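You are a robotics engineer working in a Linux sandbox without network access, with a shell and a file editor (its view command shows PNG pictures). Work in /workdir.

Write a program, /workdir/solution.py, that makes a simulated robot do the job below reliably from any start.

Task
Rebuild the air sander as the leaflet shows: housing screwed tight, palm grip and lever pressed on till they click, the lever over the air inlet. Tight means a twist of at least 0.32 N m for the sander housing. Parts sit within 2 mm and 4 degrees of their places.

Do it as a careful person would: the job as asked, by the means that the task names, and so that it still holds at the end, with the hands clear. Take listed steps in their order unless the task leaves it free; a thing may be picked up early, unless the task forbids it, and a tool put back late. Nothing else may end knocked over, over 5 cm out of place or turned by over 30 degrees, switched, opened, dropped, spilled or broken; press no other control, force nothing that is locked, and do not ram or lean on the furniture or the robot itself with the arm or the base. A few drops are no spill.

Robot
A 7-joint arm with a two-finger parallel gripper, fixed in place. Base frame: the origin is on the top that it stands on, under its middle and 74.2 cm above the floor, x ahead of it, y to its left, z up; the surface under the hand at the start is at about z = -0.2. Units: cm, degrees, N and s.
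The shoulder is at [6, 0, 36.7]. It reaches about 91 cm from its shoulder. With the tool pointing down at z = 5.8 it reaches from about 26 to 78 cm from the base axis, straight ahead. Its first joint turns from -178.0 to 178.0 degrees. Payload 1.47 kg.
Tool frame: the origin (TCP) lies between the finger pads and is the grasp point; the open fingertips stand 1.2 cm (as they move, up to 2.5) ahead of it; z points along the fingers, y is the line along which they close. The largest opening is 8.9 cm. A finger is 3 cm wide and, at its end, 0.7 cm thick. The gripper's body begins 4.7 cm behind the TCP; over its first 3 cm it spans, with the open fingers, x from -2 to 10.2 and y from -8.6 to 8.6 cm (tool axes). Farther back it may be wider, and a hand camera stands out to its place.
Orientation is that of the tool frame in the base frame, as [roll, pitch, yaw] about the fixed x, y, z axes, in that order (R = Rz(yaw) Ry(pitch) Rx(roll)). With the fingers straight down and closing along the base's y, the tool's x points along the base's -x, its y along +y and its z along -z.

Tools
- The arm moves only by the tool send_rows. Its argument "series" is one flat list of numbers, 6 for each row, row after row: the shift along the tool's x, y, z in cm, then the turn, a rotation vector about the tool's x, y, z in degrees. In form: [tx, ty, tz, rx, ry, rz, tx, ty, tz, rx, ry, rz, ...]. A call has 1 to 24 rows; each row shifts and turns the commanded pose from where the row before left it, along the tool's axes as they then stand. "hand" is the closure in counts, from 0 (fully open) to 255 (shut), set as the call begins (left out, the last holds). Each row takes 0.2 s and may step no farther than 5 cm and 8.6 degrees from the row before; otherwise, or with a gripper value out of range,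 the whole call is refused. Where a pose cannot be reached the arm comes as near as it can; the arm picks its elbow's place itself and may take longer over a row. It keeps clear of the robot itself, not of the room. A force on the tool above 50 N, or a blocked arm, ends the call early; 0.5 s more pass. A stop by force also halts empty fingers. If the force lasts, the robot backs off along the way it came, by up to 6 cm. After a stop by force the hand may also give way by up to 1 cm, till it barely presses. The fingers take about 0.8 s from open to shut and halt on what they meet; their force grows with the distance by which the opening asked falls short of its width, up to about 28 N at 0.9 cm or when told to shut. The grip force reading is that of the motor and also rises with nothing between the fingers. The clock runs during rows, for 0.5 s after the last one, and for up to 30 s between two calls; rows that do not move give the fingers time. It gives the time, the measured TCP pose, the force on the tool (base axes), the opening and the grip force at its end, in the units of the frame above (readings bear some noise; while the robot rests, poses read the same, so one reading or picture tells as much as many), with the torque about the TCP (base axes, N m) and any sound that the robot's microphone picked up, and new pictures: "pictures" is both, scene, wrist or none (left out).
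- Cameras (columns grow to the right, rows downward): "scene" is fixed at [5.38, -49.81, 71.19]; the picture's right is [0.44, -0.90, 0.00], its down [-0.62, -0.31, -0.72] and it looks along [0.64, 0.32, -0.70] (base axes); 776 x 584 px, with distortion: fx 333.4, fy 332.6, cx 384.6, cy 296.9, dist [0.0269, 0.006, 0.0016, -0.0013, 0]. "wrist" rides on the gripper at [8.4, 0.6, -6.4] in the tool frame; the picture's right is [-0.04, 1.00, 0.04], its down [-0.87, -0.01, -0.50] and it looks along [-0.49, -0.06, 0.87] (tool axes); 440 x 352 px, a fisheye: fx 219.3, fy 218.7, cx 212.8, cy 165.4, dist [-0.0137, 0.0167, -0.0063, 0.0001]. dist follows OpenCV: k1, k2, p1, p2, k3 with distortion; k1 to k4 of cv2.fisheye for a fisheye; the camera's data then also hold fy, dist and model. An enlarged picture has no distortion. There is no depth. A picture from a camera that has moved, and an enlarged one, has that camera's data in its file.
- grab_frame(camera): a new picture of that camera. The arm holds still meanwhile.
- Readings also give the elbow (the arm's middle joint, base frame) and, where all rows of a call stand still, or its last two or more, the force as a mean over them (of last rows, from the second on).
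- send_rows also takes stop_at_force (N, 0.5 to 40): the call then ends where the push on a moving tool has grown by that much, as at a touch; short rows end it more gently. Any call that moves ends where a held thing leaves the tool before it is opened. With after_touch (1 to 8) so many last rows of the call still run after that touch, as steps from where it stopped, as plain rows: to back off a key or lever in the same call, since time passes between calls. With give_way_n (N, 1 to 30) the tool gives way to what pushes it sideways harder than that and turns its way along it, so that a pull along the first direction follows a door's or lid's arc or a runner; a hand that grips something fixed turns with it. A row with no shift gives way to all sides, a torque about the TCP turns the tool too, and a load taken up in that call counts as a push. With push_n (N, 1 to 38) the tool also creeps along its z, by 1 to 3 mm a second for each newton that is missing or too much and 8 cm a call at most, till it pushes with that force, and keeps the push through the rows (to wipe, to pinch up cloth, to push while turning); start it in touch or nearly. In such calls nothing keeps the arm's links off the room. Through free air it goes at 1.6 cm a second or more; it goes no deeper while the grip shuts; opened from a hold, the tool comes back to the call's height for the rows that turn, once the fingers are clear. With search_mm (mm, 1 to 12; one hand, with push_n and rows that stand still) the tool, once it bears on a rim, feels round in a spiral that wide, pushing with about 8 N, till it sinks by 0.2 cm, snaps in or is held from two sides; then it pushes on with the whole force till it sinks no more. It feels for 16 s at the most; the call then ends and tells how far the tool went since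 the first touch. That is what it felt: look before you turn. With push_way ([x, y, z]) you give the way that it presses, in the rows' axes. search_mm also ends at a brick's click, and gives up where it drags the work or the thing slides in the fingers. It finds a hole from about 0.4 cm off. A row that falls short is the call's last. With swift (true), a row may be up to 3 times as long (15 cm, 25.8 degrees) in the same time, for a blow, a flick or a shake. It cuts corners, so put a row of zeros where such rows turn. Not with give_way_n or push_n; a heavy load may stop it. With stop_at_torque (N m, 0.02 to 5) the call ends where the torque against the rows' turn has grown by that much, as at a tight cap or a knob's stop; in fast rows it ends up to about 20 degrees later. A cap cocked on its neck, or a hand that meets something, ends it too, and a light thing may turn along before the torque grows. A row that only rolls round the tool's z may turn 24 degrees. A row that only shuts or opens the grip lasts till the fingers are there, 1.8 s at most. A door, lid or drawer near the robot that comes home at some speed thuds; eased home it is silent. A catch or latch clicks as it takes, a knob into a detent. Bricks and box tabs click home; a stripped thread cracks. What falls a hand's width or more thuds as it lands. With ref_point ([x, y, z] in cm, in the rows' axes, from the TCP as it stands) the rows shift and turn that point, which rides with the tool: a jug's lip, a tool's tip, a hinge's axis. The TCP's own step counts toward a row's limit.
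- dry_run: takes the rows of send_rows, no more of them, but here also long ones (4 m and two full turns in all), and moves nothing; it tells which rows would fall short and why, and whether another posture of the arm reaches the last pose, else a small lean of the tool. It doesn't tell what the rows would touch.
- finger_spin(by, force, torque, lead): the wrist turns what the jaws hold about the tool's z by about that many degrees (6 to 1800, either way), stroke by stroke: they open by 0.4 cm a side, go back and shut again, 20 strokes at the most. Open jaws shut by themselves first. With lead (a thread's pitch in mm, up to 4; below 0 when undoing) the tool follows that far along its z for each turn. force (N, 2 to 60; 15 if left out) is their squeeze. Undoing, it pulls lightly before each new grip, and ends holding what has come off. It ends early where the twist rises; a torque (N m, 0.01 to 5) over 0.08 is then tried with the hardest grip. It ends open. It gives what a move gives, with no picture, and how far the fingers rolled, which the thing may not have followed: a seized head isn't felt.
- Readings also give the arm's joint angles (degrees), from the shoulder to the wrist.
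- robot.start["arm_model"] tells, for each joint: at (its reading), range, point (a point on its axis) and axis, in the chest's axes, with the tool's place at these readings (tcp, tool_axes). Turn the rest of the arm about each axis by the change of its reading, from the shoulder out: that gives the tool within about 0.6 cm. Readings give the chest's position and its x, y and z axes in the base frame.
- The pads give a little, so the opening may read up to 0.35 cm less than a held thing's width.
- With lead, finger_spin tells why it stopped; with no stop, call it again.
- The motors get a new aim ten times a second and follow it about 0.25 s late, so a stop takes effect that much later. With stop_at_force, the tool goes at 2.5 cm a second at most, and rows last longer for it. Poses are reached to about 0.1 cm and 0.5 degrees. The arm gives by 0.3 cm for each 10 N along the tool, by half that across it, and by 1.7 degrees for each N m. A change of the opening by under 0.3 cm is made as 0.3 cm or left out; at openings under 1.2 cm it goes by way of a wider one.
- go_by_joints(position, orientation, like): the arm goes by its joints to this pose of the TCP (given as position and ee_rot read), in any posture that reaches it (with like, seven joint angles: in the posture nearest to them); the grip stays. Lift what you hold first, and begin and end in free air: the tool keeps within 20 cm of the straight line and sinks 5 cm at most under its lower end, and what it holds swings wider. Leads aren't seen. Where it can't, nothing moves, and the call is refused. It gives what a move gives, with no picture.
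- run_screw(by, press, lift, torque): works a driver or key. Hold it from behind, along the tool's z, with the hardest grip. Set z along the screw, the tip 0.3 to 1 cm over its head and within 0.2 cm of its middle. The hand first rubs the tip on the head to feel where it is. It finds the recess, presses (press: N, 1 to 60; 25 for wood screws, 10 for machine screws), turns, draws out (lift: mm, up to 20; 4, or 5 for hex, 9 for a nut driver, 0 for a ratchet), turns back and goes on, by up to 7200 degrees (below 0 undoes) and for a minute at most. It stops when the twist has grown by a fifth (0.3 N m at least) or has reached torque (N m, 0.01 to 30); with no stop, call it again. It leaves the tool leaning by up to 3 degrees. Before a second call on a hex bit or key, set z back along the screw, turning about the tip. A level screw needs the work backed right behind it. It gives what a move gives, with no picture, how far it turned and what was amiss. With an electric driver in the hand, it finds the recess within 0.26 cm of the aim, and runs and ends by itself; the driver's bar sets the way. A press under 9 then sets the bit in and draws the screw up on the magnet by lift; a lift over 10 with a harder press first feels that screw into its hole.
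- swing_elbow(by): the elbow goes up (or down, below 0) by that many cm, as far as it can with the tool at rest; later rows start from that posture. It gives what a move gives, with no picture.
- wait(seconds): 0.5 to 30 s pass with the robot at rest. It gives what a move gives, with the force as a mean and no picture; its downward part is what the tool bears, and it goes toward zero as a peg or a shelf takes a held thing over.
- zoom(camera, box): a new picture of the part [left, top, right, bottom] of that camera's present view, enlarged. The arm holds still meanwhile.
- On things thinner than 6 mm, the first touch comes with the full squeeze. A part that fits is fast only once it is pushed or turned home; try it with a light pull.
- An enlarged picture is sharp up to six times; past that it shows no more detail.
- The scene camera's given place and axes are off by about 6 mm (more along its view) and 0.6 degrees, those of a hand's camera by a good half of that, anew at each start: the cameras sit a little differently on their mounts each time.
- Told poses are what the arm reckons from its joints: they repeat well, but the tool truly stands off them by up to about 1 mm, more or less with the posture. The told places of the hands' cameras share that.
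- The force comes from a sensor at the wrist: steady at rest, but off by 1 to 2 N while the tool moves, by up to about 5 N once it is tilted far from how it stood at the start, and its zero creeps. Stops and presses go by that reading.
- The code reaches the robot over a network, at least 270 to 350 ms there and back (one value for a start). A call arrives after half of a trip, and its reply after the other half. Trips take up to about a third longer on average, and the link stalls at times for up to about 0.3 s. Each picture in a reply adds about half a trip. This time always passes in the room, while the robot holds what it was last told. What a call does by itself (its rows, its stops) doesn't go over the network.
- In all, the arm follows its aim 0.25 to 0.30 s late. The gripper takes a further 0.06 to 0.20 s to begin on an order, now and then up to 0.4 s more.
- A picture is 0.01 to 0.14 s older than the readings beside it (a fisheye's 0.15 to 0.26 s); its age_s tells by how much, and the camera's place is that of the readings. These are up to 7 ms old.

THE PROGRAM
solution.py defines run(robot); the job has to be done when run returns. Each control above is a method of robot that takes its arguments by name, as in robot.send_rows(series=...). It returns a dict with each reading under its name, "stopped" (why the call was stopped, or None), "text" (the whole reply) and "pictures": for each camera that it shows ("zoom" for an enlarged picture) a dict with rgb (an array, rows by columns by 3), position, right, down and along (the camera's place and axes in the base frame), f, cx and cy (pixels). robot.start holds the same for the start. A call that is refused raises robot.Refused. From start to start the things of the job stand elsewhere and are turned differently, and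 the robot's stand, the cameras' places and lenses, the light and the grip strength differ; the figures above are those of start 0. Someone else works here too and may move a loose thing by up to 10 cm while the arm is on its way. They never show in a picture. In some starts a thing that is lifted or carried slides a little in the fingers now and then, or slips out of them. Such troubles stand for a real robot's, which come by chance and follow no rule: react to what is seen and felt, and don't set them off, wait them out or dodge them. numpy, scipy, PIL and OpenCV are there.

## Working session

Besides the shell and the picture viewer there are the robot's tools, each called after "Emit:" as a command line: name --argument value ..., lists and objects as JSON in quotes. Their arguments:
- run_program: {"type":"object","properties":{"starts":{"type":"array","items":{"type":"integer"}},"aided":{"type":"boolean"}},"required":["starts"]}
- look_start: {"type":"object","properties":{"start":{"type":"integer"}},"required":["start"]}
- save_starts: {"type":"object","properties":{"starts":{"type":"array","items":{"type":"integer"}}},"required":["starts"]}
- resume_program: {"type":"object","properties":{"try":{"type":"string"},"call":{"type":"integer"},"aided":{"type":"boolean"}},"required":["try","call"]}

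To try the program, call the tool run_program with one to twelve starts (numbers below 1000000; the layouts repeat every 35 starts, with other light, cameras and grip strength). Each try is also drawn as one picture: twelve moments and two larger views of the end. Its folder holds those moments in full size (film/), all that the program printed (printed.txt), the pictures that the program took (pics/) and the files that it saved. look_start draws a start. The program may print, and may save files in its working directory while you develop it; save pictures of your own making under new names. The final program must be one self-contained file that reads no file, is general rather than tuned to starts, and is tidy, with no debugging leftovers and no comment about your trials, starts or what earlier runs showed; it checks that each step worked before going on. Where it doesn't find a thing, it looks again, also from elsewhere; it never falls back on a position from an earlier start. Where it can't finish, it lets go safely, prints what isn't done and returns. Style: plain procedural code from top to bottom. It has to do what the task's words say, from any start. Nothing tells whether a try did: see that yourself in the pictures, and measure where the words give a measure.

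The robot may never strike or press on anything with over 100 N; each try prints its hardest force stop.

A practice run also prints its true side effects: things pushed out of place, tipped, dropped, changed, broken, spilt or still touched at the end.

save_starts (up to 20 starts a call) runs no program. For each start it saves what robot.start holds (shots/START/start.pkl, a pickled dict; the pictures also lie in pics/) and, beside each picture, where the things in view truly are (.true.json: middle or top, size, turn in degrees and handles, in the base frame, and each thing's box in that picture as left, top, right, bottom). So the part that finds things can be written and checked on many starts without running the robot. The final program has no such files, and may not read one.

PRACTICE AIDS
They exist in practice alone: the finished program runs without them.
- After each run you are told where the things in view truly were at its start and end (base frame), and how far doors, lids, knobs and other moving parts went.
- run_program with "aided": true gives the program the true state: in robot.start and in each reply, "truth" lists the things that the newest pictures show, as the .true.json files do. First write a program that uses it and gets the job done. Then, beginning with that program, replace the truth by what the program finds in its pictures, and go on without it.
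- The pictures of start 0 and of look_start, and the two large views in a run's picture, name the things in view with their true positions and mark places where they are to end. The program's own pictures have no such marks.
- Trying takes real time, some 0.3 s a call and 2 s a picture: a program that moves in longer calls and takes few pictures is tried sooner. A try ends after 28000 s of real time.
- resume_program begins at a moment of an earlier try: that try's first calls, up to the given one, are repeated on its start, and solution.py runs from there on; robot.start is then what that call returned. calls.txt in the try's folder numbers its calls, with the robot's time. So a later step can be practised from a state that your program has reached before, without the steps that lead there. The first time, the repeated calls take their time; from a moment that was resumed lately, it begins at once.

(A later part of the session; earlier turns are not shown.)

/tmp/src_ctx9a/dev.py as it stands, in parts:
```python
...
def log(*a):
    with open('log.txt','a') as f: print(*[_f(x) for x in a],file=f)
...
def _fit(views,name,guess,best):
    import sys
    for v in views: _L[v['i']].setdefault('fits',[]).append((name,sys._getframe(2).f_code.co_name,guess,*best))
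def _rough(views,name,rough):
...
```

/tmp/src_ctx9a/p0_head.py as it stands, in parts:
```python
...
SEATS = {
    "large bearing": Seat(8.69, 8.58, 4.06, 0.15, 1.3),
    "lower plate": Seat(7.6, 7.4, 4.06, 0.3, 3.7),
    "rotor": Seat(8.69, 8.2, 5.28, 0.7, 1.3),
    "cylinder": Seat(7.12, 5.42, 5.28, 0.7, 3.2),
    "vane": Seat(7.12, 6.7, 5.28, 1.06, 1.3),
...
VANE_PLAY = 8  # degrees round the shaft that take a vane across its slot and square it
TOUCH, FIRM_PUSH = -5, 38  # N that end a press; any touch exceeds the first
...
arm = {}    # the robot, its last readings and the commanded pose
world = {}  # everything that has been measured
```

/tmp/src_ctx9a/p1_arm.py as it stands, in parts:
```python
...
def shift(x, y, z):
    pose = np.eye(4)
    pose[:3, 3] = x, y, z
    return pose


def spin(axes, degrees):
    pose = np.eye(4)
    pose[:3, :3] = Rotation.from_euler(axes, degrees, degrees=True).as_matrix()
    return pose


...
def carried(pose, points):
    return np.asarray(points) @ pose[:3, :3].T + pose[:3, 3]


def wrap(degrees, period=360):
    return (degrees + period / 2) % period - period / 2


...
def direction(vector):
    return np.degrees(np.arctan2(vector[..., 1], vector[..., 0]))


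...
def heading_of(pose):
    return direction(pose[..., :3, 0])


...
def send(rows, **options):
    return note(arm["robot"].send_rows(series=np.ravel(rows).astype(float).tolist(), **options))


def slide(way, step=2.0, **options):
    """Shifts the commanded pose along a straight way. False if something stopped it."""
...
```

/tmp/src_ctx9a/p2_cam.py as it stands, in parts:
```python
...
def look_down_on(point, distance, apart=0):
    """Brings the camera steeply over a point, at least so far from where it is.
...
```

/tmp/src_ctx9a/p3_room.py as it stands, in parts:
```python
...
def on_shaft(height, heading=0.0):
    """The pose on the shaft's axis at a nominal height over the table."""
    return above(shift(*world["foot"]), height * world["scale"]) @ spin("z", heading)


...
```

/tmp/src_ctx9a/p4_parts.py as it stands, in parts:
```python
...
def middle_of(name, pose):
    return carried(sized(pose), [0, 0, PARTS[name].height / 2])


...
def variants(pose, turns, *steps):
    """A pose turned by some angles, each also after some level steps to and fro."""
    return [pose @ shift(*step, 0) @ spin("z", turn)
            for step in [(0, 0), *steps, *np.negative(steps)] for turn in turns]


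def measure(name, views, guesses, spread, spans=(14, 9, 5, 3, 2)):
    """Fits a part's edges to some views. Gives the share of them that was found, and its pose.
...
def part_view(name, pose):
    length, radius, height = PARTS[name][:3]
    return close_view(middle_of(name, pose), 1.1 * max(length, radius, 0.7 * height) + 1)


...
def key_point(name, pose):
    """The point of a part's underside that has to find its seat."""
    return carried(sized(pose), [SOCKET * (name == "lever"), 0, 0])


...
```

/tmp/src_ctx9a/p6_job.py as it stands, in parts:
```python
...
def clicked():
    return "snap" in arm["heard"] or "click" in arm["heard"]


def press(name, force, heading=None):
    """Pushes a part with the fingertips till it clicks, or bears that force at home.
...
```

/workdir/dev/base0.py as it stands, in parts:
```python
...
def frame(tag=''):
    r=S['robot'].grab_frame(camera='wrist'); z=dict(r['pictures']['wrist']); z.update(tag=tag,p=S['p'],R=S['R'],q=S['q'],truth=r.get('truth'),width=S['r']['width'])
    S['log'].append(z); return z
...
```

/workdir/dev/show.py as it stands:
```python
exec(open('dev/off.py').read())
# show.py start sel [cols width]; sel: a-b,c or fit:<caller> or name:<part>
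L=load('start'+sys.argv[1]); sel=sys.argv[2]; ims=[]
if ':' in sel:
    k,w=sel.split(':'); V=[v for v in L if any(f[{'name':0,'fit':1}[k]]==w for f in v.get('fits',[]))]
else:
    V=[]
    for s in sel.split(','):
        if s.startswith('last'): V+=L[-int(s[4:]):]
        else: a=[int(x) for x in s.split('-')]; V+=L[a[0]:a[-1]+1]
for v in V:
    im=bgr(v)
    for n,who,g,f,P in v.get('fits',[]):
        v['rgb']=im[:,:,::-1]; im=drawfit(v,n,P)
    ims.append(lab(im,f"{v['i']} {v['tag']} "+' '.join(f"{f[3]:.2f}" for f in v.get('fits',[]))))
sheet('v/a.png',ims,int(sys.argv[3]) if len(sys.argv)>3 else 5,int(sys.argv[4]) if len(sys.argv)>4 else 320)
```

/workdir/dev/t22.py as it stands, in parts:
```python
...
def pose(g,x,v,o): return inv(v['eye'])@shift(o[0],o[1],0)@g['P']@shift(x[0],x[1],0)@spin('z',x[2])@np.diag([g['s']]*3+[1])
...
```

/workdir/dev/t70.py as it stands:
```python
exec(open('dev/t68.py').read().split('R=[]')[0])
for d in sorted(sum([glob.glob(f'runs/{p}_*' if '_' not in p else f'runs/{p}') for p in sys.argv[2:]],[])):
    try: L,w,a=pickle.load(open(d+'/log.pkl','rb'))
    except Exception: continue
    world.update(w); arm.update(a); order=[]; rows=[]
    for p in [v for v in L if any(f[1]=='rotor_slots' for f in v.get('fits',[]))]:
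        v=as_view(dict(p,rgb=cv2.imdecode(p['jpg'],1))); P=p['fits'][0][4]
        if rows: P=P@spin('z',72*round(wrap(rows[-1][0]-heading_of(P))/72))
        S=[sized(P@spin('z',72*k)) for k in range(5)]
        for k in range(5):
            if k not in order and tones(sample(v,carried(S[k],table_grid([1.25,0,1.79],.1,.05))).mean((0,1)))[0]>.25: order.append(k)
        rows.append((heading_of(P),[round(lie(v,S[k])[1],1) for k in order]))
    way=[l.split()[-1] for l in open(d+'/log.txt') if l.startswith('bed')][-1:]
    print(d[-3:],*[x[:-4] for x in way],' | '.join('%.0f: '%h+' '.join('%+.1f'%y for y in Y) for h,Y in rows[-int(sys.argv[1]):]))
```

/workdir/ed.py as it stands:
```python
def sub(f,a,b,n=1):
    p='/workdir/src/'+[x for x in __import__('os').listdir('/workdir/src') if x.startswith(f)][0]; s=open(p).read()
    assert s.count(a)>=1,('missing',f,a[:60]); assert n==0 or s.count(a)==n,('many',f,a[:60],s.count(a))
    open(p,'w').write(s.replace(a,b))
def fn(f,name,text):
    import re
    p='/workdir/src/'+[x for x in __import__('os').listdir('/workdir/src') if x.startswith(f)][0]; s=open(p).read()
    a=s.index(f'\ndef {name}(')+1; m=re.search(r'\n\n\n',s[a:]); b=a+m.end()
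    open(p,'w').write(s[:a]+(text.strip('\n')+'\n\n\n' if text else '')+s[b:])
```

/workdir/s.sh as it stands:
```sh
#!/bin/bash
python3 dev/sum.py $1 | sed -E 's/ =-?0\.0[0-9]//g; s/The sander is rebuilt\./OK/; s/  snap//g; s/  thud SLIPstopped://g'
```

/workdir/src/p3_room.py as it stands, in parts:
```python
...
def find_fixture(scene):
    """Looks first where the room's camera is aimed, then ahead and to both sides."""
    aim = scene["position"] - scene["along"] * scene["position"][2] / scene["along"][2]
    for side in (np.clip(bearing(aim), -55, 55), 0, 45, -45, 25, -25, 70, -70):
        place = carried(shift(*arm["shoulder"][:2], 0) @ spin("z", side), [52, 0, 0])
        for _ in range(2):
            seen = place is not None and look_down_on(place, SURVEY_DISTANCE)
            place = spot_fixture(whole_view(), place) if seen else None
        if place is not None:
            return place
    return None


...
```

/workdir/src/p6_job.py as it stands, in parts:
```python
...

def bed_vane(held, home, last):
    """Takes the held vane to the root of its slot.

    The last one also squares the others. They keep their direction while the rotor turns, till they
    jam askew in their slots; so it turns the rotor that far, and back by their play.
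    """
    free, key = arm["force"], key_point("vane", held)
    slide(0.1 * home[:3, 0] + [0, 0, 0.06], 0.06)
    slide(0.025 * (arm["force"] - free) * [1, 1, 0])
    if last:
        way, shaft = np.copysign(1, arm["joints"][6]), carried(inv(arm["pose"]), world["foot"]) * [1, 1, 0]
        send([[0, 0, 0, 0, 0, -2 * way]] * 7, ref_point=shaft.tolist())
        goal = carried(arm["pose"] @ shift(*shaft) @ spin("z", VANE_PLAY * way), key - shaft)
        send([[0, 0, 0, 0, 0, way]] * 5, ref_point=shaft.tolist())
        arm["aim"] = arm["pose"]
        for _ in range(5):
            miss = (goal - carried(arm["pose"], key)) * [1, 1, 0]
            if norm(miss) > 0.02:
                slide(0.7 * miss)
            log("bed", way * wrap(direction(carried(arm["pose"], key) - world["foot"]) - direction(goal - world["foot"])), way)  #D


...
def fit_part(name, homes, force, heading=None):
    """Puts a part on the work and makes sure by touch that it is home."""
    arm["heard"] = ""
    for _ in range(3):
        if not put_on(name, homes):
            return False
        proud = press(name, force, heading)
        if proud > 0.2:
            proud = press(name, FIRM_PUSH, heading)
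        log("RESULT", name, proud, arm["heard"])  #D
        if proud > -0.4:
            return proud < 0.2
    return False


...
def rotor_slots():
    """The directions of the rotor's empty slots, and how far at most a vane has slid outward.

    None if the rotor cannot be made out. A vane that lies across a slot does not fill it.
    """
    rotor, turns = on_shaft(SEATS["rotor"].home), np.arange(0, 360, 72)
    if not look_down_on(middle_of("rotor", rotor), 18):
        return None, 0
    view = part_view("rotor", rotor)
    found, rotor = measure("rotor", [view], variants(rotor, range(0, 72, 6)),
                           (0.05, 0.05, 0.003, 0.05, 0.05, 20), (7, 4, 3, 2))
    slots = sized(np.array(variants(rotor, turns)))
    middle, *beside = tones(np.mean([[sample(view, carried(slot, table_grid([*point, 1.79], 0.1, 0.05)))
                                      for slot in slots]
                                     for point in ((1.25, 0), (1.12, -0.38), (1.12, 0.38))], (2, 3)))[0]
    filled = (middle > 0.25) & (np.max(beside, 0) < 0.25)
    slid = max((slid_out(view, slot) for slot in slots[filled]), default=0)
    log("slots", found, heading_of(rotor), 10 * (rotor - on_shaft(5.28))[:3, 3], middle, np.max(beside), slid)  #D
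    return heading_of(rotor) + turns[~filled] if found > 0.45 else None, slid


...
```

```bash
cd /workdir && for p in "lower plate" rotor cylinder "upper plate" "palm grip" lever; do echo -n "$p: "; grep -h "RESULT $p" runs/0{3[5-9],4*,5[89]}_*/log.txt | sed "s/RESULT $p //" | awk '{print $1}' | sort -n | tail -5 | tr '\n' ' '; echo; done
python3 - <<'E'
from ed import *
fn('p6','bed_vane','''
def measure_rotor(heading, turns):
    """A picture of the fitted rotor, the share of its edges that was found, and its pose."""
    rotor = on_shaft(SEATS["rotor"].home, heading)
    view, spread = part_view("rotor", rotor), (0.05, 0.05, 0.003, 0.05, 0.05, 20)
    return view, *measure("rotor", [view], variants(rotor, turns), spread, (7, 4, 3, 2))


def square_vanes(key):
    """Sets all vanes square to their slots, by the one that is held at a point of the tool's frame.

    The others keep their direction while the rotor turns, till they jam askew; so it turns the rotor
    that far, and back by their play. Then it is itself turned to its slot.
    """
    way, shaft = np.copysign(1, arm["joints"][6]), carried(inv(arm["pose"]), world["foot"]) * [1, 1, 0]
    send([[0, 0, 0, 0, 0, -2 * way]] * 7, ref_point=shaft.tolist())
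    goal = carried(arm["pose"] @ shift(*shaft) @ spin("z", VANE_PLAY * way), key - shaft)
    send([[0, 0, 0, 0, 0, way]] * 5, ref_point=shaft.tolist())
    arm["aim"] = arm["pose"]
    for _ in range(5):
        miss = (goal - carried(arm["pose"], key)) * [1, 1, 0]
        if norm(miss) > 0.02:
            slide(0.7 * miss)
        log("bed", way * wrap(direction(carried(arm["pose"], key) - world["foot"]) - direction(goal - world["foot"])), way)  #D
    for _ in range(3):
        outward = heading_of(arm["pose"]) + 180
        _, found, rotor = measure_rotor(outward, (0, 4, -4))
        askew = wrap(outward - heading_of(rotor))
        log("square", found, askew)  #D
        if found < 0.45 or not 1 < abs(askew) < 7:
            break
        send([[0, 0, 0, 0, 0, 0.7 * askew]])
        arm["aim"] = arm["pose"]


def bed_vane(held, home, last):
    """Takes the held vane to the root of its slot. The last one also squares the others."""
    free = arm["force"]
    slide(0.1 * home[:3, 0] + [0, 0, 0.06], 0.06)
    slide(0.025 * (arm["force"] - free) * [1, 1, 0])
    if last:
        square_vanes(key_point("vane", held))
''')
sub('p6','''    rotor, turns = on_shaft(SEATS["rotor"].home), np.arange(0, 360, 72)
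    if not look_down_on(middle_of("rotor", rotor), 18):
        return None, 0
    view = part_view("rotor", rotor)
    found, rotor = measure("rotor", [view], variants(rotor, range(0, 72, 6)),
                           (0.05, 0.05, 0.003, 0.05, 0.05, 20), (7, 4, 3, 2))
''','''    if not look_down_on(middle_of("rotor", on_shaft(SEATS["rotor"].home)), 18):
        return None, 0
    view, found, rotor = measure_rotor(0, range(0, 72, 6))
    turns = np.arange(0, 360, 72)
''')
sub('p6','''        if proud > 0.2:
            proud = press(name, FIRM_PUSH, heading)
''','''        for _ in range(2):
            if proud > 0.07 and not clicked():
                proud = press(name, FIRM_PUSH, heading)
''')
E
sed -i "s/sys._getframe(2).f_code.co_name/sys._getframe(2+(sys._getframe(2).f_code.co_name=='measure_rotor')).f_code.co_name/" src/dev.py; python3 build.py dev
```

```text
lower plate: 0.038 0.038 0.039 0.042 0.065 
rotor: 0.019 0.019 0.028 0.028 0.036 
cylinder: 0.012 0.014 0.017 0.029 0.064 
upper plate: 0.009 0.013 0.013 0.016 0.034 
palm grip: 0.019 0.020 0.022 0.024 0.032 
lever: 0.001 0.001 0.007 0.018 0.023 
1940 lines
```

Emit:
run_program --starts '[431,432,433,434,435,436,437,438,439,440,441,442]' --aided true

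```text
start 431: the program ran to its end; ended at 1246 s after 724 calls; force stops 0; side effects: none; picture: runs/061_start431/film.png
truly, at the start (base frame, cm): large bearing middle [34.5, 38.0, -0.2], turned -74.0 degrees; lower end plate middle [28.2, 44.7, 0.1], turned 28.0 degrees; slotted rotor middle [34.7, 26.2, 0.3], turned 104.0 degrees; motor cylinder middle [35.1, 18.7, 0.3], turned 87.0 degrees; rotor vane middle [21.8, 22.1, 0.6], turned 142.0 degrees; rotor vane middle [23.6, 24.3, 0.6], turned -39.0 degrees; rotor vane middle [25.3, 26.4, 0.6], turned 142.0 degrees; rotor vane middle [27.1, 28.6, 0.6], turned -39.0 degrees; rotor vane middle [28.8, 30.8, 0.6], turned -39.0 degrees; upper end plate middle [55.8, 15.4, 0.0], turned 40.0 degrees; small bearing middle [59.1, 40.2, -0.2], turned -8.0 degrees; sander housing middle [45.8, 56.9, 1.4], turned 60.0 degrees; palm grip middle [44.9, 22.6, 0.0], turned 60.0 degrees; throttle lever middle [56.1, 44.2, -0.1], turned 58.0 degrees; vane holder middle [25.3, 26.4, -0.1], turned 51.0 degrees
truly, at the end (base frame, cm): sander housing middle [43.3, 32.6, 6.5], turned -30.0 degrees; palm grip middle [41.9, 33.4, 9.1], turned 63.0 degrees; throttle lever middle [43.2, 32.7, 10.3], turned -30.0 degrees; vane holder middle [25.3, 26.4, -0.1], turned 51.0 degrees; leaflet middle [17.7, 58.9, 12.6], turned 43.0 degrees
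The sander is rebuilt.

start 432: the program ran to its end; ended at 1587 s after 888 calls; force stops 0; side effects: none; picture: runs/061_start432/film.png
truly, at the start (base frame, cm): large bearing middle [55.5, 48.0, -0.5], turned -79.0 degrees; lower end plate middle [53.8, 20.4, -0.2], turned -96.0 degrees; slotted rotor middle [25.4, 3.7, 0.0], turned -127.0 degrees; motor cylinder middle [43.7, 41.3, 0.0], turned 119.0 degrees; rotor vane middle [20.9, 13.1, 0.4], turned -19.0 degrees; rotor vane middle [21.5, 15.9, 0.4], turned 168.0 degrees; rotor vane middle [22.1, 18.8, 0.4], turned 171.0 degrees; rotor vane middle [22.8, 21.6, 0.4], turned 161.0 degrees; rotor vane middle [23.4, 24.4, 0.4], turned 171.0 degrees; upper end plate middle [58.6, 30.7, -0.3], turned -67.0 degrees; small bearing middle [48.8, 45.0, -0.5], turned 108.0 degrees; sander housing middle [47.8, 11.6, 1.2], turned -80.0 degrees; palm grip middle [79.7, 30.8, -0.3], turned -155.0 degrees; throttle lever middle [65.3, 42.3, -0.4], turned 29.0 degrees; leaflet middle [25.3, 47.0, 11.5], turned 42.0 degrees; vane holder middle [22.1, 18.8, -0.4], turned 78.0 degrees
truly, at the end (base frame, cm): sander housing middle [46.8, 28.8, 6.5], turned 56.0 degrees; palm grip middle [45.9, 27.4, 9.1], turned -145.0 degrees; throttle lever middle [46.8, 28.7, 10.3], turned 56.0 degrees; leaflet middle [25.3, 47.0, 11.5], turned 42.0 degrees; vane holder middle [23.5, 19.4, -0.4], turned 77.0 degrees
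The sander is rebuilt.

start 433: the program ran to its end; ended at 1365 s after 777 calls; force stops 0; side effects: none; picture: runs/061_start433/film.png
truly, at the start (base frame, cm): large bearing middle [30.2, 37.6, 0.0], turned -53.0 degrees; lower end plate middle [42.3, 28.2, 0.3], turned -138.0 degrees; slotted rotor middle [56.4, 64.0, 0.5], turned 146.0 degrees; motor cylinder middle [47.8, 44.2, 0.5], turned 64.0 degrees; rotor vane middle [10.4, 39.6, 0.8], turned -16.0 degrees; rotor vane middle [11.2, 42.3, 0.8], turned 170.0 degrees; upper end plate middle [53.5, 52.0, 0.2], turned 116.0 degrees; small bearing middle [23.0, 49.4, 0.0], turned 57.0 degrees; sander housing middle [31.0, 65.2, 1.6], turned -161.0 degrees; palm grip middle [41.9, 17.2, 0.2], turned 59.0 degrees; throttle lever middle [36.4, 37.9, 0.1], turned -107.0 degrees; vane holder middle [11.9, 45.0, 0.1], turned 74.0 degrees; leaflet middle [7.3, 69.2, 13.8], turned 52.0 degrees
truly, at the end (base frame, cm): sander housing middle [34.6, 50.4, 6.7], turned 88.0 degrees; palm grip middle [34.6, 48.8, 9.3], turned 96.0 degrees; throttle lever middle [34.6, 50.2, 10.4], turned 88.0 degrees; vane holder middle [11.9, 45.0, 0.1], turned 74.0 degrees; leaflet middle [7.3, 69.2, 13.8], turned 52.0 degrees
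The sander is rebuilt.

start 434: the program ran to its end; ended at 1474 s after 857 calls; force stops 0; side effects: none; picture: runs/061_start434/film.png
truly, at the start (base frame, cm): large bearing middle [52.1, 46.9, 0.2], turned 91.0 degrees; lower end plate middle [13.2, 42.5, 0.6], turned -179.0 degrees; slotted rotor middle [28.2, 56.9, 0.7], turned -141.0 degrees; motor cylinder middle [44.7, 54.6, 0.7], turned -79.0 degrees; rotor vane middle [13.9, 23.0, 1.1], turned -23.0 degrees; rotor vane middle [15.0, 25.5, 1.1], turned -23.0 degrees; rotor vane middle [16.1, 28.1, 1.1], turned -25.0 degrees; rotor vane middle [17.2, 30.7, 1.1], turned -30.0 degrees; rotor vane middle [18.3, 33.3, 1.1], turned 161.0 degrees; upper end plate middle [52.1, 67.6, 0.4], turned -164.0 degrees; small bearing middle [25.6, 15.8, 0.2], turned -45.0 degrees; sander housing middle [41.2, 23.9, 1.8], turned -142.0 degrees; palm grip middle [20.1, 11.1, 0.4], turned 56.0 degrees; throttle lever middle [50.0, 38.5, 0.3], turned 107.0 degrees
truly, at the end (base frame, cm): sander housing middle [34.5, 44.6, 7.0], turned 41.0 degrees; palm grip middle [33.3, 43.5, 9.6], turned 87.0 degrees; throttle lever middle [34.4, 44.5, 10.7], turned 41.0 degrees; vane holder middle [18.8, 29.3, 0.3], turned 67.0 degrees
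The sander is rebuilt.

start 435: the program ran to its end; ended at 1375 s after 779 calls; force stops 0; side effects: none; picture: runs/061_start435/film.png
truly, at the start (base frame, cm): large bearing middle [38.5, 24.7, 0.4], turned -99.0 degrees; lower end plate middle [49.0, 15.1, 0.7], turned -54.0 degrees; slotted rotor middle [75.1, 21.8, 0.9], turned 137.0 degrees; motor cylinder middle [48.8, 45.8, 0.9], turned -28.0 degrees; rotor vane middle [29.7, 9.2, 1.2], turned -15.0 degrees; rotor vane middle [30.1, 12.0, 1.2], turned -9.0 degrees; rotor vane middle [30.6, 14.8, 1.2], turned 175.0 degrees; rotor vane middle [31.0, 17.5, 1.2], turned 177.0 degrees; rotor vane middle [31.5, 20.3, 1.2], turned -14.0 degrees; upper end plate middle [63.1, 32.9, 0.6], turned -102.0 degrees; small bearing middle [42.2, 19.8, 0.4], turned 138.0 degrees; sander housing middle [40.8, 52.8, 2.0], turned 129.0 degrees; palm grip middle [30.2, 40.8, 0.6], turned -179.0 degrees; throttle lever middle [58.6, 58.6, 0.4], turned 53.0 degrees; vane holder middle [30.6, 14.8, 0.5], turned 81.0 degrees; leaflet middle [22.1, 61.5, 12.9], turned 45.0 degrees
truly, at the end (base frame, cm): sander housing middle [45.1, 34.4, 7.2], turned 134.0 degrees; palm grip middle [46.2, 33.2, 9.8], turned 151.0 degrees; throttle lever middle [45.2, 34.3, 10.9], turned 134.0 degrees; vane holder middle [30.6, 14.7, 0.5], turned 81.0 degrees
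The sander is rebuilt.

start 436: the program ran to its end; ended at 1389 s after 801 calls; force stops 0; side effects: none; picture: runs/061_start436/film.png
truly, at the start (base frame, cm): large bearing middle [27.8, 35.4, -0.4], turned -55.0 degrees; lower end plate middle [38.9, 9.3, -0.1], turned -174.0 degrees; slotted rotor middle [31.6, 8.2, 0.1], turned -141.0 degrees; motor cylinder middle [17.2, 36.6, 0.1], turned -47.0 degrees; upper end plate middle [49.4, 21.0, -0.3], turned 161.0 degrees; small bearing middle [34.8, 51.4, -0.4], turned 148.0 degrees; sander housing middle [40.3, 25.7, 1.3], turned 82.0 degrees; palm grip middle [43.5, 52.9, -0.3], turned 120.0 degrees; throttle lever middle [50.3, 38.4, -0.4], turned 74.0 degrees; leaflet middle [11.9, 56.3, 11.7], turned 45.0 degrees
truly, at the end (base frame, cm): sander housing middle [35.5, 34.0, 6.6], turned 174.0 degrees; palm grip middle [37.2, 33.8, 9.3], turned 114.0 degrees; throttle lever middle [35.7, 34.0, 10.5], turned 174.0 degrees; vane holder middle [26.3, 15.2, -0.3], turned 38.0 degrees; leaflet middle [11.9, 56.3, 11.7], turned 45.0 degrees
The sander is rebuilt.

start 437: the program ran to its end; ended at 1469 s after 839 calls; force stops 1, the hardest at 93 N; side effects: none; picture: runs/061_start437/film.png
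truly, at the start (base frame, cm): large bearing middle [34.0, 21.0, 0.4], turned 173.0 degrees; lower end plate middle [58.1, 52.4, 0.7], turned 49.0 degrees; slotted rotor middle [36.6, 44.1, 0.9], turned 150.0 degrees; motor cylinder middle [39.0, 24.2, 0.9], turned -96.0 degrees; upper end plate middle [55.1, 21.2, 0.5], turned 163.0 degrees; small bearing middle [52.0, 39.8, 0.4], turned 44.0 degrees; sander housing middle [20.3, 11.0, 2.0], turned -127.0 degrees; palm grip middle [42.6, 49.8, 0.5], turned -146.0 degrees; throttle lever middle [50.2, 8.8, 0.4], turned -86.0 degrees
truly, at the end (base frame, cm): sander housing middle [47.4, 31.1, 7.3], turned 154.0 degrees; palm grip middle [48.9, 30.4, 9.9], turned -159.0 degrees; throttle lever middle [47.5, 31.1, 11.1], turned 154.0 degrees; leaflet middle [66.5, 5.6, 13.1], turned -126.0 degrees; vane holder middle [64.3, 41.2, 0.4], turned -119.0 degrees
The sander is rebuilt.

start 438: the program ran to its end; ended at 1577 s after 917 calls; force stops 0; side effects: none; picture: runs/061_start438/film.png
truly, at the start (base frame, cm): large bearing middle [54.4, 16.7, -0.3], turned 142.0 degrees; lower end plate middle [30.4, 40.8, 0.1], turned 43.0 degrees; slotted rotor middle [51.5, 27.2, 0.3], turned 135.0 degrees; motor cylinder middle [26.6, 53.2, 0.3], turned 53.0 degrees; rotor vane middle [17.4, 23.1, 0.7], turned 7.0 degrees; rotor vane middle [17.0, 26.2, 0.7], turned 7.0 degrees; rotor vane middle [16.7, 29.2, 0.7], turned 7.0 degrees; rotor vane middle [16.3, 32.2, 0.7], turned 7.0 degrees; rotor vane middle [16.0, 35.3, 0.7], turned 3.0 degrees; upper end plate middle [34.4, 10.1, -0.1], turned 109.0 degrees; small bearing middle [52.0, 39.4, -0.3], turned 97.0 degrees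; sander housing middle [49.8, 61.6, 1.5], turned 42.0 degrees; palm grip middle [40.1, 48.5, -0.1], turned 18.0 degrees; throttle lever middle [59.9, 51.2, -0.2], turned 54.0 degrees; tool oil bottle middle [-17.2, 35.2, 10.8], turned 86.0 degrees; leaflet middle [12.0, 60.5, 11.7], turned 43.0 degrees
truly, at the end (base frame, cm): sander housing middle [43.4, 37.5, 7.1], turned -32.0 degrees; palm grip middle [41.9, 38.5, 10.0], turned -64.0 degrees; throttle lever middle [43.3, 37.6, 11.2], turned -32.0 degrees; vane holder middle [18.0, 29.6, -0.2], turned 96.0 degrees
The sander is rebuilt.

start 439: the program ran to its end; ended at 1426 s after 845 calls; force stops 0; side effects: none; picture: runs/061_start439/film.png
truly, at the start (base frame, cm): large bearing middle [56.4, 28.5, 0.1], turned -16.0 degrees; lower end plate middle [51.1, 21.1, 0.5], turned 84.0 degrees; slotted rotor middle [16.3, 29.8, 0.6], turned -62.0 degrees; motor cylinder middle [33.7, 33.2, 0.7], turned -93.0 degrees; rotor vane middle [21.3, 11.0, 1.0], turned -78.0 degrees; rotor vane middle [24.2, 11.6, 1.0], turned -78.0 degrees; rotor vane middle [27.2, 12.2, 1.0], turned -78.0 degrees; upper end plate middle [24.2, 22.8, 0.3], turned 134.0 degrees; small bearing middle [27.5, 38.8, 0.1], turned 86.0 degrees; sander housing middle [51.8, 45.1, 1.9], turned 63.0 degrees; palm grip middle [72.6, 45.7, 0.3], turned -57.0 degrees; throttle lever middle [61.9, 49.6, 0.2], turned 37.0 degrees; vane holder middle [27.2, 12.2, 0.2], turned 12.0 degrees
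truly, at the end (base frame, cm): sander housing middle [44.5, 29.3, 7.4], turned -69.0 degrees; palm grip middle [43.9, 31.0, 10.2], turned -48.0 degrees; throttle lever middle [44.5, 29.5, 11.4], turned -69.0 degrees; vane holder middle [28.6, 12.7, 0.2], turned 11.0 degrees
The sander is rebuilt.

start 440: the program ran to its end; ended at 1527 s after 865 calls; force stops 1, the hardest at 50 N; side effects: none; picture: runs/061_start440/film.png
truly, at the start (base frame, cm): large bearing middle [55.8, 39.5, -0.3], turned -160.0 degrees; lower end plate middle [52.5, 24.4, 0.0], turned -115.0 degrees; slotted rotor middle [26.3, 10.9, 0.2], turned -160.0 degrees; motor cylinder middle [63.4, 37.3, 0.2], turned 46.0 degrees; rotor vane middle [17.8, 20.5, 0.6], turned -36.0 degrees; rotor vane middle [19.5, 22.9, 0.6], turned -36.0 degrees; rotor vane middle [21.2, 25.2, 0.6], turned -36.0 degrees; rotor vane middle [22.9, 27.5, 0.6], turned 137.0 degrees; rotor vane middle [24.7, 29.9, 0.6], turned -36.0 degrees; upper end plate middle [57.1, 12.2, -0.1], turned -121.0 degrees; small bearing middle [65.5, 51.6, -0.3], turned -90.0 degrees; sander housing middle [41.7, 46.2, 1.4], turned -90.0 degrees; palm grip middle [39.7, 16.0, -0.1], turned -64.0 degrees; throttle lever middle [58.2, 51.2, -0.2], turned 7.0 degrees; leaflet middle [12.0, 43.2, 13.4], turned 45.0 degrees; vane holder middle [21.2, 25.2, -0.2], turned 54.0 degrees
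truly, at the end (base frame, cm): sander housing middle [40.3, 29.6, 6.7], turned -115.0 degrees; palm grip middle [41.0, 31.1, 9.4], turned -53.0 degrees; throttle lever middle [40.3, 29.7, 10.6], turned -115.0 degrees; vane holder middle [22.6, 25.8, -0.2], turned 54.0 degrees; leaflet middle [12.0, 43.2, 13.4], turned 45.0 degrees
The sander is rebuilt.

start 441: the program ran to its end; ended at 1445 s after 827 calls; force stops 0; side effects: none; picture: runs/061_start441/film.png
truly, at the start (base frame, cm): large bearing middle [46.9, 48.2, 0.1], turned -6.0 degrees; lower end plate middle [25.9, 26.8, 0.5], turned 9.0 degrees; slotted rotor middle [67.8, 44.1, 0.7], turned 27.0 degrees; motor cylinder middle [58.3, 41.1, 0.7], turned -129.0 degrees; upper end plate middle [43.1, 2.0, 0.3], turned 13.0 degrees; small bearing middle [34.0, 31.3, 0.1], turned -61.0 degrees; sander housing middle [59.3, 9.2, 1.9], turned -72.0 degrees; palm grip middle [34.8, 10.7, 0.3], turned 152.0 degrees; throttle lever middle [23.0, 8.6, 0.2], turned -135.0 degrees; leaflet middle [69.9, -8.6, 12.8], turned -136.0 degrees
truly, at the end (base frame, cm): sander housing middle [45.0, 19.4, 7.5], turned -143.0 degrees; palm grip middle [46.4, 20.4, 10.3], turned -177.0 degrees; throttle lever middle [45.1, 19.5, 11.5], turned -143.0 degrees
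The sander is rebuilt.

start 442: the program ran to its end; ended at 1084 s after 543 calls; force stops 0; side effects: none; picture: runs/061_start442/film.png
truly, at the start (base frame, cm): large bearing middle [29.5, 47.8, 0.3], turned -74.0 degrees; lower end plate middle [56.7, 46.0, 0.6], turned 36.0 degrees; slotted rotor middle [9.0, 24.5, 0.8], turned 116.0 degrees; motor cylinder middle [29.2, 21.9, 0.8], turned 126.0 degrees; upper end plate middle [52.4, 32.8, 0.5], turned -13.0 degrees; small bearing middle [31.9, 26.1, 0.3], turned 166.0 degrees; sander housing middle [43.0, 69.2, 1.9], turned -92.0 degrees; palm grip middle [42.8, 52.6, 0.5], turned -166.0 degrees; throttle lever middle [51.6, 57.2, 0.3], turned 1.0 degrees; vane holder middle [22.5, 34.4, 0.4], turned 60.0 degrees
truly, at the end (base frame, cm): large bearing middle [35.2, 45.0, 4.5], turned -96.0 degrees; lower end plate middle [35.2, 45.0, 4.8], turned 43.0 degrees; slotted rotor middle [10.3, 19.3, 0.8], turned 117.0 degrees; motor cylinder middle [29.2, 21.9, 0.8], turned 126.0 degrees; rotor vane middle [25.3, 39.4, 1.1], turned -30.0 degrees; upper end plate middle [52.4, 32.8, 0.5], turned -13.0 degrees; small bearing middle [31.9, 26.1, 0.3], turned 166.0 degrees; sander housing middle [43.0, 69.2, 1.9], turned -92.0 degrees; palm grip middle [42.8, 52.6, 0.5], turned -166.0 degrees; throttle lever middle [51.6, 57.2, 0.3], turned 1.0 degrees; vane holder middle [22.5, 34.4, 0.4], turned 60.0 degrees; leaflet middle [10.4, 64.7, 13.9], turned 48.0 degrees
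Not done: rotor, cylinder, vanes, upper end plate, small bearing, housing, palm grip, lever
```

```bash
cd /workdir; cp -r src /tmp/src_ctx9b; ./s.sh 061 | cut -c1-260; python3 dev/t70.py 1 061; grep -n -B9 -A5 "93 N" runs/061_start437/log.txt | cut -c1-260 | head -24
```

```text
431 L11 OK |LB i|LEP i|R i|C i|V i i i i i|UEP feel 8.280 i|SB i SLIP#504|H tip i 0.450|PG i|L feel 10.810 i|E
432 L12 OK |LB i|LEP i|R mv13 i|C i|V i i i mv50 i i cam|UEP i|SB i SLIP#576|H mv0 tip i 0.470|PG mv30 i|L mv10 feel 10.930 i|E mv23
433 L13 OK |LB i|LEP i|R mv40 feel 8.440 i|C gone i|V i i i i i|UEP feel 8.260 i|SB i SLIP#546|H mv2 tip i 0.470|PG i|L feel 10.820 i|E
434 L14 OK |LB i|LEP i|R i|C gone mv20 i|V i i i mv0 i i|UEP mv40 feel 8.180 i|SB i|H tip i 0.450|PG mv20 i|L i|E mv1
435 L15 OK |LB i|LEP i|R mv10 i|C i|V i i i i i|UEP i|SB i|H mv0 tip REF#563 REF#566 i 0.480|PG i|L mv20 i|E
436 L16 OK |LB i|LEP SLIP#144 lost i|R i|C i|V i i i mv0 i i|UEP gone i|SB i|H tip i 0.460|PG i =-0.10|L feel 10.820 i|E mv4
437 L17 OK |LB i|LEP mv10 i|R i|C i|V i i i mv11 i i|UEP feel 8.200 i F50#514|SB i|H mv23 tip i 0.470|PG i|L feel 10.840 i|E mv11
438 L18 OK |LB i|LEP i|R i|C SLIP#227 lost SLIP#248 lost i|V SLIP#307 lost i SLIP#362 lost i i i mv1 i|UEP i|SB i|H mv35 tip i 0.450|PG i|L mv10 i|E mv1
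439 L19 OK |LB i|LEP i|R i|C i|V i i i mv0 i i|UEP feel 8.280 i|SB nogrip i|H tip i 0.460|PG mv30 i|L mv10 i|E mv3
440 L20 OK |LB i|LEP i|R mv10 i|C i|V i i i i mv0 i|UEP feel 8.270 i|SB mv30 i F50#574|H mv2 tip i 0.440|PG i|L mv11 i|E mv3
441 L21 OK |LB i|LEP i|R mv20 gone i|C i|V i i i i mv2 i cam|UEP i|SB i SLIP#558 =-0.10|H tip i 0.450|PG i|L mv10 feel 10.910 i|E mv3
442 L22 Not done: rotor |LB mv35 i|LEP i|R mv30 nogrip s s s s s s s s s s s s s s s s s s s REF#341 REF#343 REF#345 s s s s s s s REF#412 REF#414 REF#415 s s s s s s|E
431 -1 4: -1.2 -1.2 -1.7 -2.2 +0.0
432 1 62: -0.4 -0.1 -0.5 +1.4 +0.2
433 -1 21: -1.5 -1.9 -1.2 -1.9 +3.9
434 1 23: +1.0 +0.5 +1.3 +0.9 -0.9
435 1 10: -1.2 -1.6 -0.9 -0.7 -0.3
436 -1 0: -2.3 -1.9 -2.4 -2.2 +0.8
437 -1 -1: +0.1 +0.6 -1.4 -0.1 -0.1
438 -1 5: -1.1 -1.5 -1.4 -1.5 +0.1
439 -1 -0: +0.0 -0.1 -0.3 -0.3 +1.8
440 -1 1: -3.9 -4.2 -2.2 -3.8 +0.7
441 -1 49: +2.8 +1.9 +0.9 +1.2 +1.0
442 
713-#507 853.9 send [48.83, 30.11, 10.3] F [0.0, -0.4, -0.3] Tz -0.030 w 5.720  
714-#508 855.4 send [48.79, 30.02, 11.57] F [-0.1, -0.5, -0.2] Tz -0.030 w 5.720 {'stop_at_force': 10} 
715-travel [48.881 30.453 13.598] ends [7.118 9.221] gap 2.000 via 0
716-#509 856.6 go_b [48.85, 30.44, 13.59] F [0.1, -0.3, -0.1] Tz -0.020 w 5.720 [ 34  26   2 116  -1  38   1] 
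717-#510 858.6 send [48.87, 30.47, 13.61] F [0.1, -0.4, -0.2] Tz -0.030 w 2.390 {'hand': 186} 
718-#511 859.6 send [48.86, 30.39, 13.15] F [0.0, -0.4, -0.2] Tz -0.030 w 2.390 {'stop_at_force': 5} 
719-#512 860.8 send [48.86, 30.51, 12.77] F [-0.1, -0.7, -0.2] Tz -0.020 w 2.390 {'stop_at_force': 5} 
720-#513 861.9 send [48.89, 30.47, 12.34] F [0.0, -0.3, -0.1] Tz -0.030 w 2.390 {'stop_at_force': 5} 
721-lined up [-0.184 -0.185 -0.424]
722:#514 864.5 send [48.91, 30.41, 10.75] F [-0.6, -0.3, 1.1] Tz -0.030 w 2.390 {'stop_at_force': 3} stops so far: 1, the hardest at 93 N | stopped in row 9: the force on the tool passed its limit at 93 N (the readings are from after the stop); the commanded p
723-press upper plate -0.001 [-0.6 -0.3  1.1]
724:#515 865.6 send [48.89, 30.53, 10.95] F [-0.2, -0.1, -0.2] Tz -0.030 w 2.390  stops so far: 1, the hardest at 93 N
725:#516 867.1 send [48.91, 30.53, 13.79] F [0.2, -0.4, -0.4] Tz -0.020 w 2.390  stops so far: 1, the hardest at 93 N
726-RESULT upper plate -0.001 
727-===== small bearing
728:#517 869.0 send [48.91, 30.52, 13.83] F [0.2, -0.5, -0.3] Tz -0.030 w 8.870 {'hand': 0} stops so far: 1, the hardest at 93 N
729-travel [47.218 35.419 20.772] ends [ 4.889 10.381] gap 2.000 via 0
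730:#518 870.5 go_b [47.18, 35.41, 20.77] F [-0.5, -1.3, -0.1] Tz -0.010 w 8.870 [ 41  14  -1 128   0  20   0] stops so far: 1, the hardest at 93 N
731:#519 871.9 wait [47.2, 35.42, 20.78] F [-0.7, -1.1, 0.2] Tz -0.010 w 8.870  stops so far: 1, the hardest at 93 N
732-#520 pic 87 zoom small bearing
733-spot small bearing 0.853 [51.994 39.803  0.417] 0.000
734-#521 pic 88 zoom small bearing
735-travel [41.248 30.254 16.771] ends [10.381  6.313] gap 2.000 via 0
736:#522 876.2 go_b [41.19, 30.23, 16.76] F [-1.1, -2.0, 1.4] Tz 0.040 w 8.870 [ 42  16  -1 158  -1 -37   1] stops so far: 1, the hardest at 93 N
```

```bash
cd /workdir && awk '/===== rotor/,/===== end/' runs/061_start442/log.txt | grep -E "^spot|^fit|^again|^move|EV|pic" | head -50 | cut -c1-110
```

```text
#198 pic 38 zoom rotor
spot rotor 0.819 [ 8.906 24.621  0.828] 0.000
#199 pic 39 zoom rotor
#202 pic 40 zoom rotor
fit rotor 0.803 0.864 0.385 0.007 TRUE err [-0.8  0.8  0.5] yaw -1 tilt 0
move rotor cost 30.089 opening 5.747
#206 pic 41 zoom rotor
again rotor 0.525 [ 0.03   0.043 -0.   ] 0.001
EV nogrip
#214 pic 42 zoom rotor
#217 pic 43 zoom rotor
fit rotor 0.065 0.103 84.793 0.186 TRUE err [ 2.9 25.9  9. ] yaw -25 tilt 0
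fit rotor 0.046 0.126 2.087 0.656 TRUE err [ 4.4 23.5  7.6] yaw 36 tilt 0
#220 pic 44 zoom rotor
spot rotor 0.263 [14.417 19.701  1.464] 90.000
#224 pic 45 zoom rotor
#227 pic 46 zoom rotor
fit rotor 0.161 0.321 89.759 3.172 TRUE err [25.2 12.3 39.3] yaw -26 tilt 0
fit rotor 0.158 0.078 20.341 1.740 TRUE err [20.9 12.9 23.1] yaw -32 tilt 0
spot rotor 0.246 [15.167 19.201  1.464] 90.000
EV s
#230 pic 47 zoom rotor
spot rotor 0.263 [13.417 19.826  1.464] 90.000
EV s
#233 pic 48 zoom rotor
spot rotor 0.269 [33.891 42.226  0.828] 0.000
EV s
#237 pic 49 zoom rotor
spot rotor 0.253 [-13.734  19.851   1.464] 90.000
EV s
#240 pic 50 zoom rotor
spot rotor 0.245 [32.891 42.976  1.464] 90.000
EV s
#243 pic 51 zoom rotor
spot rotor 0.110 [-20.859  32.851   1.464] 90.000
EV s
#247 pic 52 zoom rotor
spot rotor 0.254 [38.016 44.101  1.464] 90.000
EV s
#253 pic 53 zoom rotor
spot rotor 0.055 [29.516 21.476  1.464] 90.000
EV s
#257 pic 54 zoom rotor
spot rotor 0.371 [42.266 54.226  1.464] 90.000
EV s
EV s
#263 pic 55 zoom rotor
spot rotor 0.267 [ 12.391 -10.274   1.464] 90.000
EV s
#270 pic 56 zoom rotor
```

```bash
cd /workdir && grep -E "^#2(0[3-9]|1[0-3]) " runs/061_start442/log.txt | cut -c1-150; grep -H "passed its limit" runs/*/log.txt | sed -E "s#runs/##; s#/log.txt##; s/stops so far.*stopped in//; s/the force on the tool passed its limit//; s/\(the readings.*//; s/send \[[^]]*\]//" | cut -c1-150; for d in runs/061_*; do echo -n "${d: -3} "; grep -E "^square" $d/log.txt | awk '{printf "%.2f/%.1f ",$2,$3}'; echo; done; python3 dev/show.py 442 41-47,last1 4 400
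```

```text
#203 342.4 send [8.91, 27.8, 22.63] F [-0.2, 0.6, 0.5] Tz 0.010 w 5.790 {'hand': 90} 
#204 344.4 go_b [8.91, 24.76, 7.53] F [-0.3, 1.3, 1.3] Tz 0.020 w 5.790 [ 80  17   3 147  -2  47   0] 
#205 345.8 wait [8.87, 24.69, 7.51] F [-0.2, 1.3, 1.3] Tz 0.010 w 5.790  
#206 pic 41 zoom rotor
#207 347.6 send [8.99, 24.66, 6.64] F [0.3, 0.9, 1.5] Tz -0.020 w 5.790  
#208 350.3 send [8.98, 24.7, 2.99] F [0.3, 0.8, 1.5] Tz -0.030 w 5.790 {'stop_at_force': 4} 
#209 352.6 send [8.97, 24.68, 3.0] F [0.3, 1.0, 1.4] Tz -0.020 w 0.000 {'hand': 255} 
#210 354.2 send [9.0, 24.69, 7.5] F [0.0, 1.6, 1.5] Tz 0.010 w 0.000  
#211 356.4 send [9.0, 24.7, 7.47] F [-0.1, 1.4, 1.5] Tz 0.020 w 8.870 {'hand': 0} 
#212 360.1 go_b [2.98, 25.63, 22.11] F [-0.1, 0.2, 0.0] Tz -0.030 w 8.870 [111 -28  -2 161 -21  56 129] 
#213 361.4 wait [2.98, 25.65, 22.11] F [-0.1, -0.1, 0.3] Tz -0.020 w 8.870  
016_start11:J t 557.1 [41.9 33.4  6.6] err [  1.92 -11.23  -4.98] [ -18.4    -1.92 -121.4 ] [ 43.  32.   0. 123.   0.  25.  67.] [ 43.   34.4 -58.1 -1
016_start11:J t 570.1 [41.9 33.4  4.3] err [ -2.75 -16.71  -4.61] [ -22.21    7.97 -112.64] [ 43.  35.   0. 122.   0.  23.  54.] [ 29.3  17.4 -44.    
026_start177:#133 208.4  F [-0.7, 0.1, 2.6] Tz -0.010 w 1.320   row 3:  at 50 N 
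032_start228:#493 802.1  F [-0.1, 0.4, 0.0] Tz 0.020 w 1.270   | stopped in row 1:  at 50 N 
033_start22:#638 1032.0 go_b [46.96, 52.42, 4.99] F [12.7, 0.7, 10.1] Tz 0.790 w 5.550 [ 70  74 -22 103   4 -58  21] stops so far: 1, the hardest at 8
034_start233:#512 828.7  F [-0.4, 0.2, -0.1] Tz -0.050 w 0.960   row 3:  at 59 N 
034_start233:#513 830.2 go_b [49.51, 26.77, 9.64] F [-0.4, 1.3, 0.0] Tz 0.040 w 0.960 [ 29  29   3 121  -1  27   0] stops so far: 2, the hardest at 59
034_start233:#514 831.5 go_b [48.78, 26.28, 9.47] F [-9.6, -3.6, 3.4] Tz 0.030 w 0.000 [ 30  27   2 126  -1  22  -4] stops so far: 3, the hardest at 6
034_start240:#611 982.9  F [-0.1, -0.1, 2.3] Tz 0.030 w 5.440   row 5:  at 60 N 
034_start240:#615 1004.3  F [0.9, -2.8, 5.2] Tz -0.030 w 3.760   row 4:  at 122 N 
034_start240:#618 1007.8  F [-1.3, 0.7, 3.8] Tz 0.010 w 0.000   row 2:  at 53 N 
035_start254:#548 948.2  F [-0.3, 0.2, 0.0] Tz 0.010 w 1.250   | stopped in row 3:  at 50 N 
035_start254:#552 954.3  F [-1.4, 0.4, 1.9] Tz 0.010 w 1.250   row 3:  at 50 N 
035_start254:#556 960.1  F [0.0, 0.2, -0.2] Tz 0.010 w 1.250   row 3:  at 50 N 
035_start257:#578 955.7  F [0.3, 0.7, 0.3] Tz -0.020 w 1.270   | stopped in row 4:  at 50 N 
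036_start271:#488 778.8  F [-0.3, -0.5, 0.4] Tz -0.010 w 1.320   | stopped in row 3:  at 50 N 
036_start275:#127 201.7  F [-0.7, -0.6, 0.9] Tz -0.050 w 0.920   row 3:  at 57 N 
041_start312:#835 1476.8  F [-1.1, 0.7, -0.7] Tz -0.020 w 4.370 {'stop_at_force': 3}  row 20:  at 70 N 
042_start333:#527 927.7  F [0.1, -0.2, 0.0] Tz 0.010 w 1.320   | stopped in row 3:  at 50 N 
043_start329:#661 1108.7  F [-0.4, -0.5, -0.3] Tz 0.000 w 1.240   | stopped in row 6:  at 50 N 
043_start331:#586 1107.6  F [0.4, 1.3, 0.0] Tz -0.010 w 0.000 {'hand': 255}  | stopped in row 2:  at 50 N 
043_start336:#588 1028.9  F [-0.5, -1.8, 4.6] Tz -0.030 w 1.200 {'hand': 255}  | stopped in row 1:  at 50 N 
043_start338:#646 1173.0  F [-0.3, 0.0, 1.5] Tz -0.010 w 0.000 {'hand': 255}  | stopped in row 1:  at 50 N 
044_start341:#499 828.8  F [0.2, 0.9, -0.2] Tz 0.010 w 1.360   row 3:  at 56 N 
044_start343:#658 1144.8  F [-0.3, 0.2, 0.6] Tz 0.010 w 1.310   | stopped in row 3:  at 50 N 
044_start346:#574 953.0  F [-0.3, 0.1, 0.5] Tz 0.010 w 0.800   | stopped in row 3:  at 50 N 
044_start350:#1169 2223.5  F [0.9, -0.7, -0.4] Tz -0.020 w 1.320   | stopped in row 3:  at 50 N 
049_start392:#522 860.8  F [-1.1, 0.2, 1.9] Tz -0.010 w 1.290   | stopped in row 3:  at 50 N 
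059_start421:#527 873.3  F [0.3, 0.2, -0.3] Tz -0.010 w 1.280   | stopped in row 6:  at 50 N 
061_start437:#514 864.5  F [-0.6, -0.3, 1.1] Tz -0.030 w 2.390 {'stop_at_force': 3}  row 9:  at 93 N 
061_start440:#574 978.2  F [0.9, 0.3, 0.2] Tz -0.010 w 1.280   | stopped in row 3:  at 50 N 
431 0.71/-1.8 0.70/-0.4 
432 0.66/1.1 0.67/0.0 
433 0.68/-2.9 0.65/-3.0 0.64/-3.9 
434 0.69/3.8 0.67/0.8 
435 0.69/-0.9 
436 0.69/3.0 0.68/1.1 0.71/-0.4 
437 0.69/-5.4 0.68/-1.9 0.68/-0.1 
438 0.63/-2.2 0.67/-1.0 
439 0.68/-0.8 
440 0.70/2.0 0.71/-5.7 0.72/-2.7 
441 0.70/0.3 
442 
```

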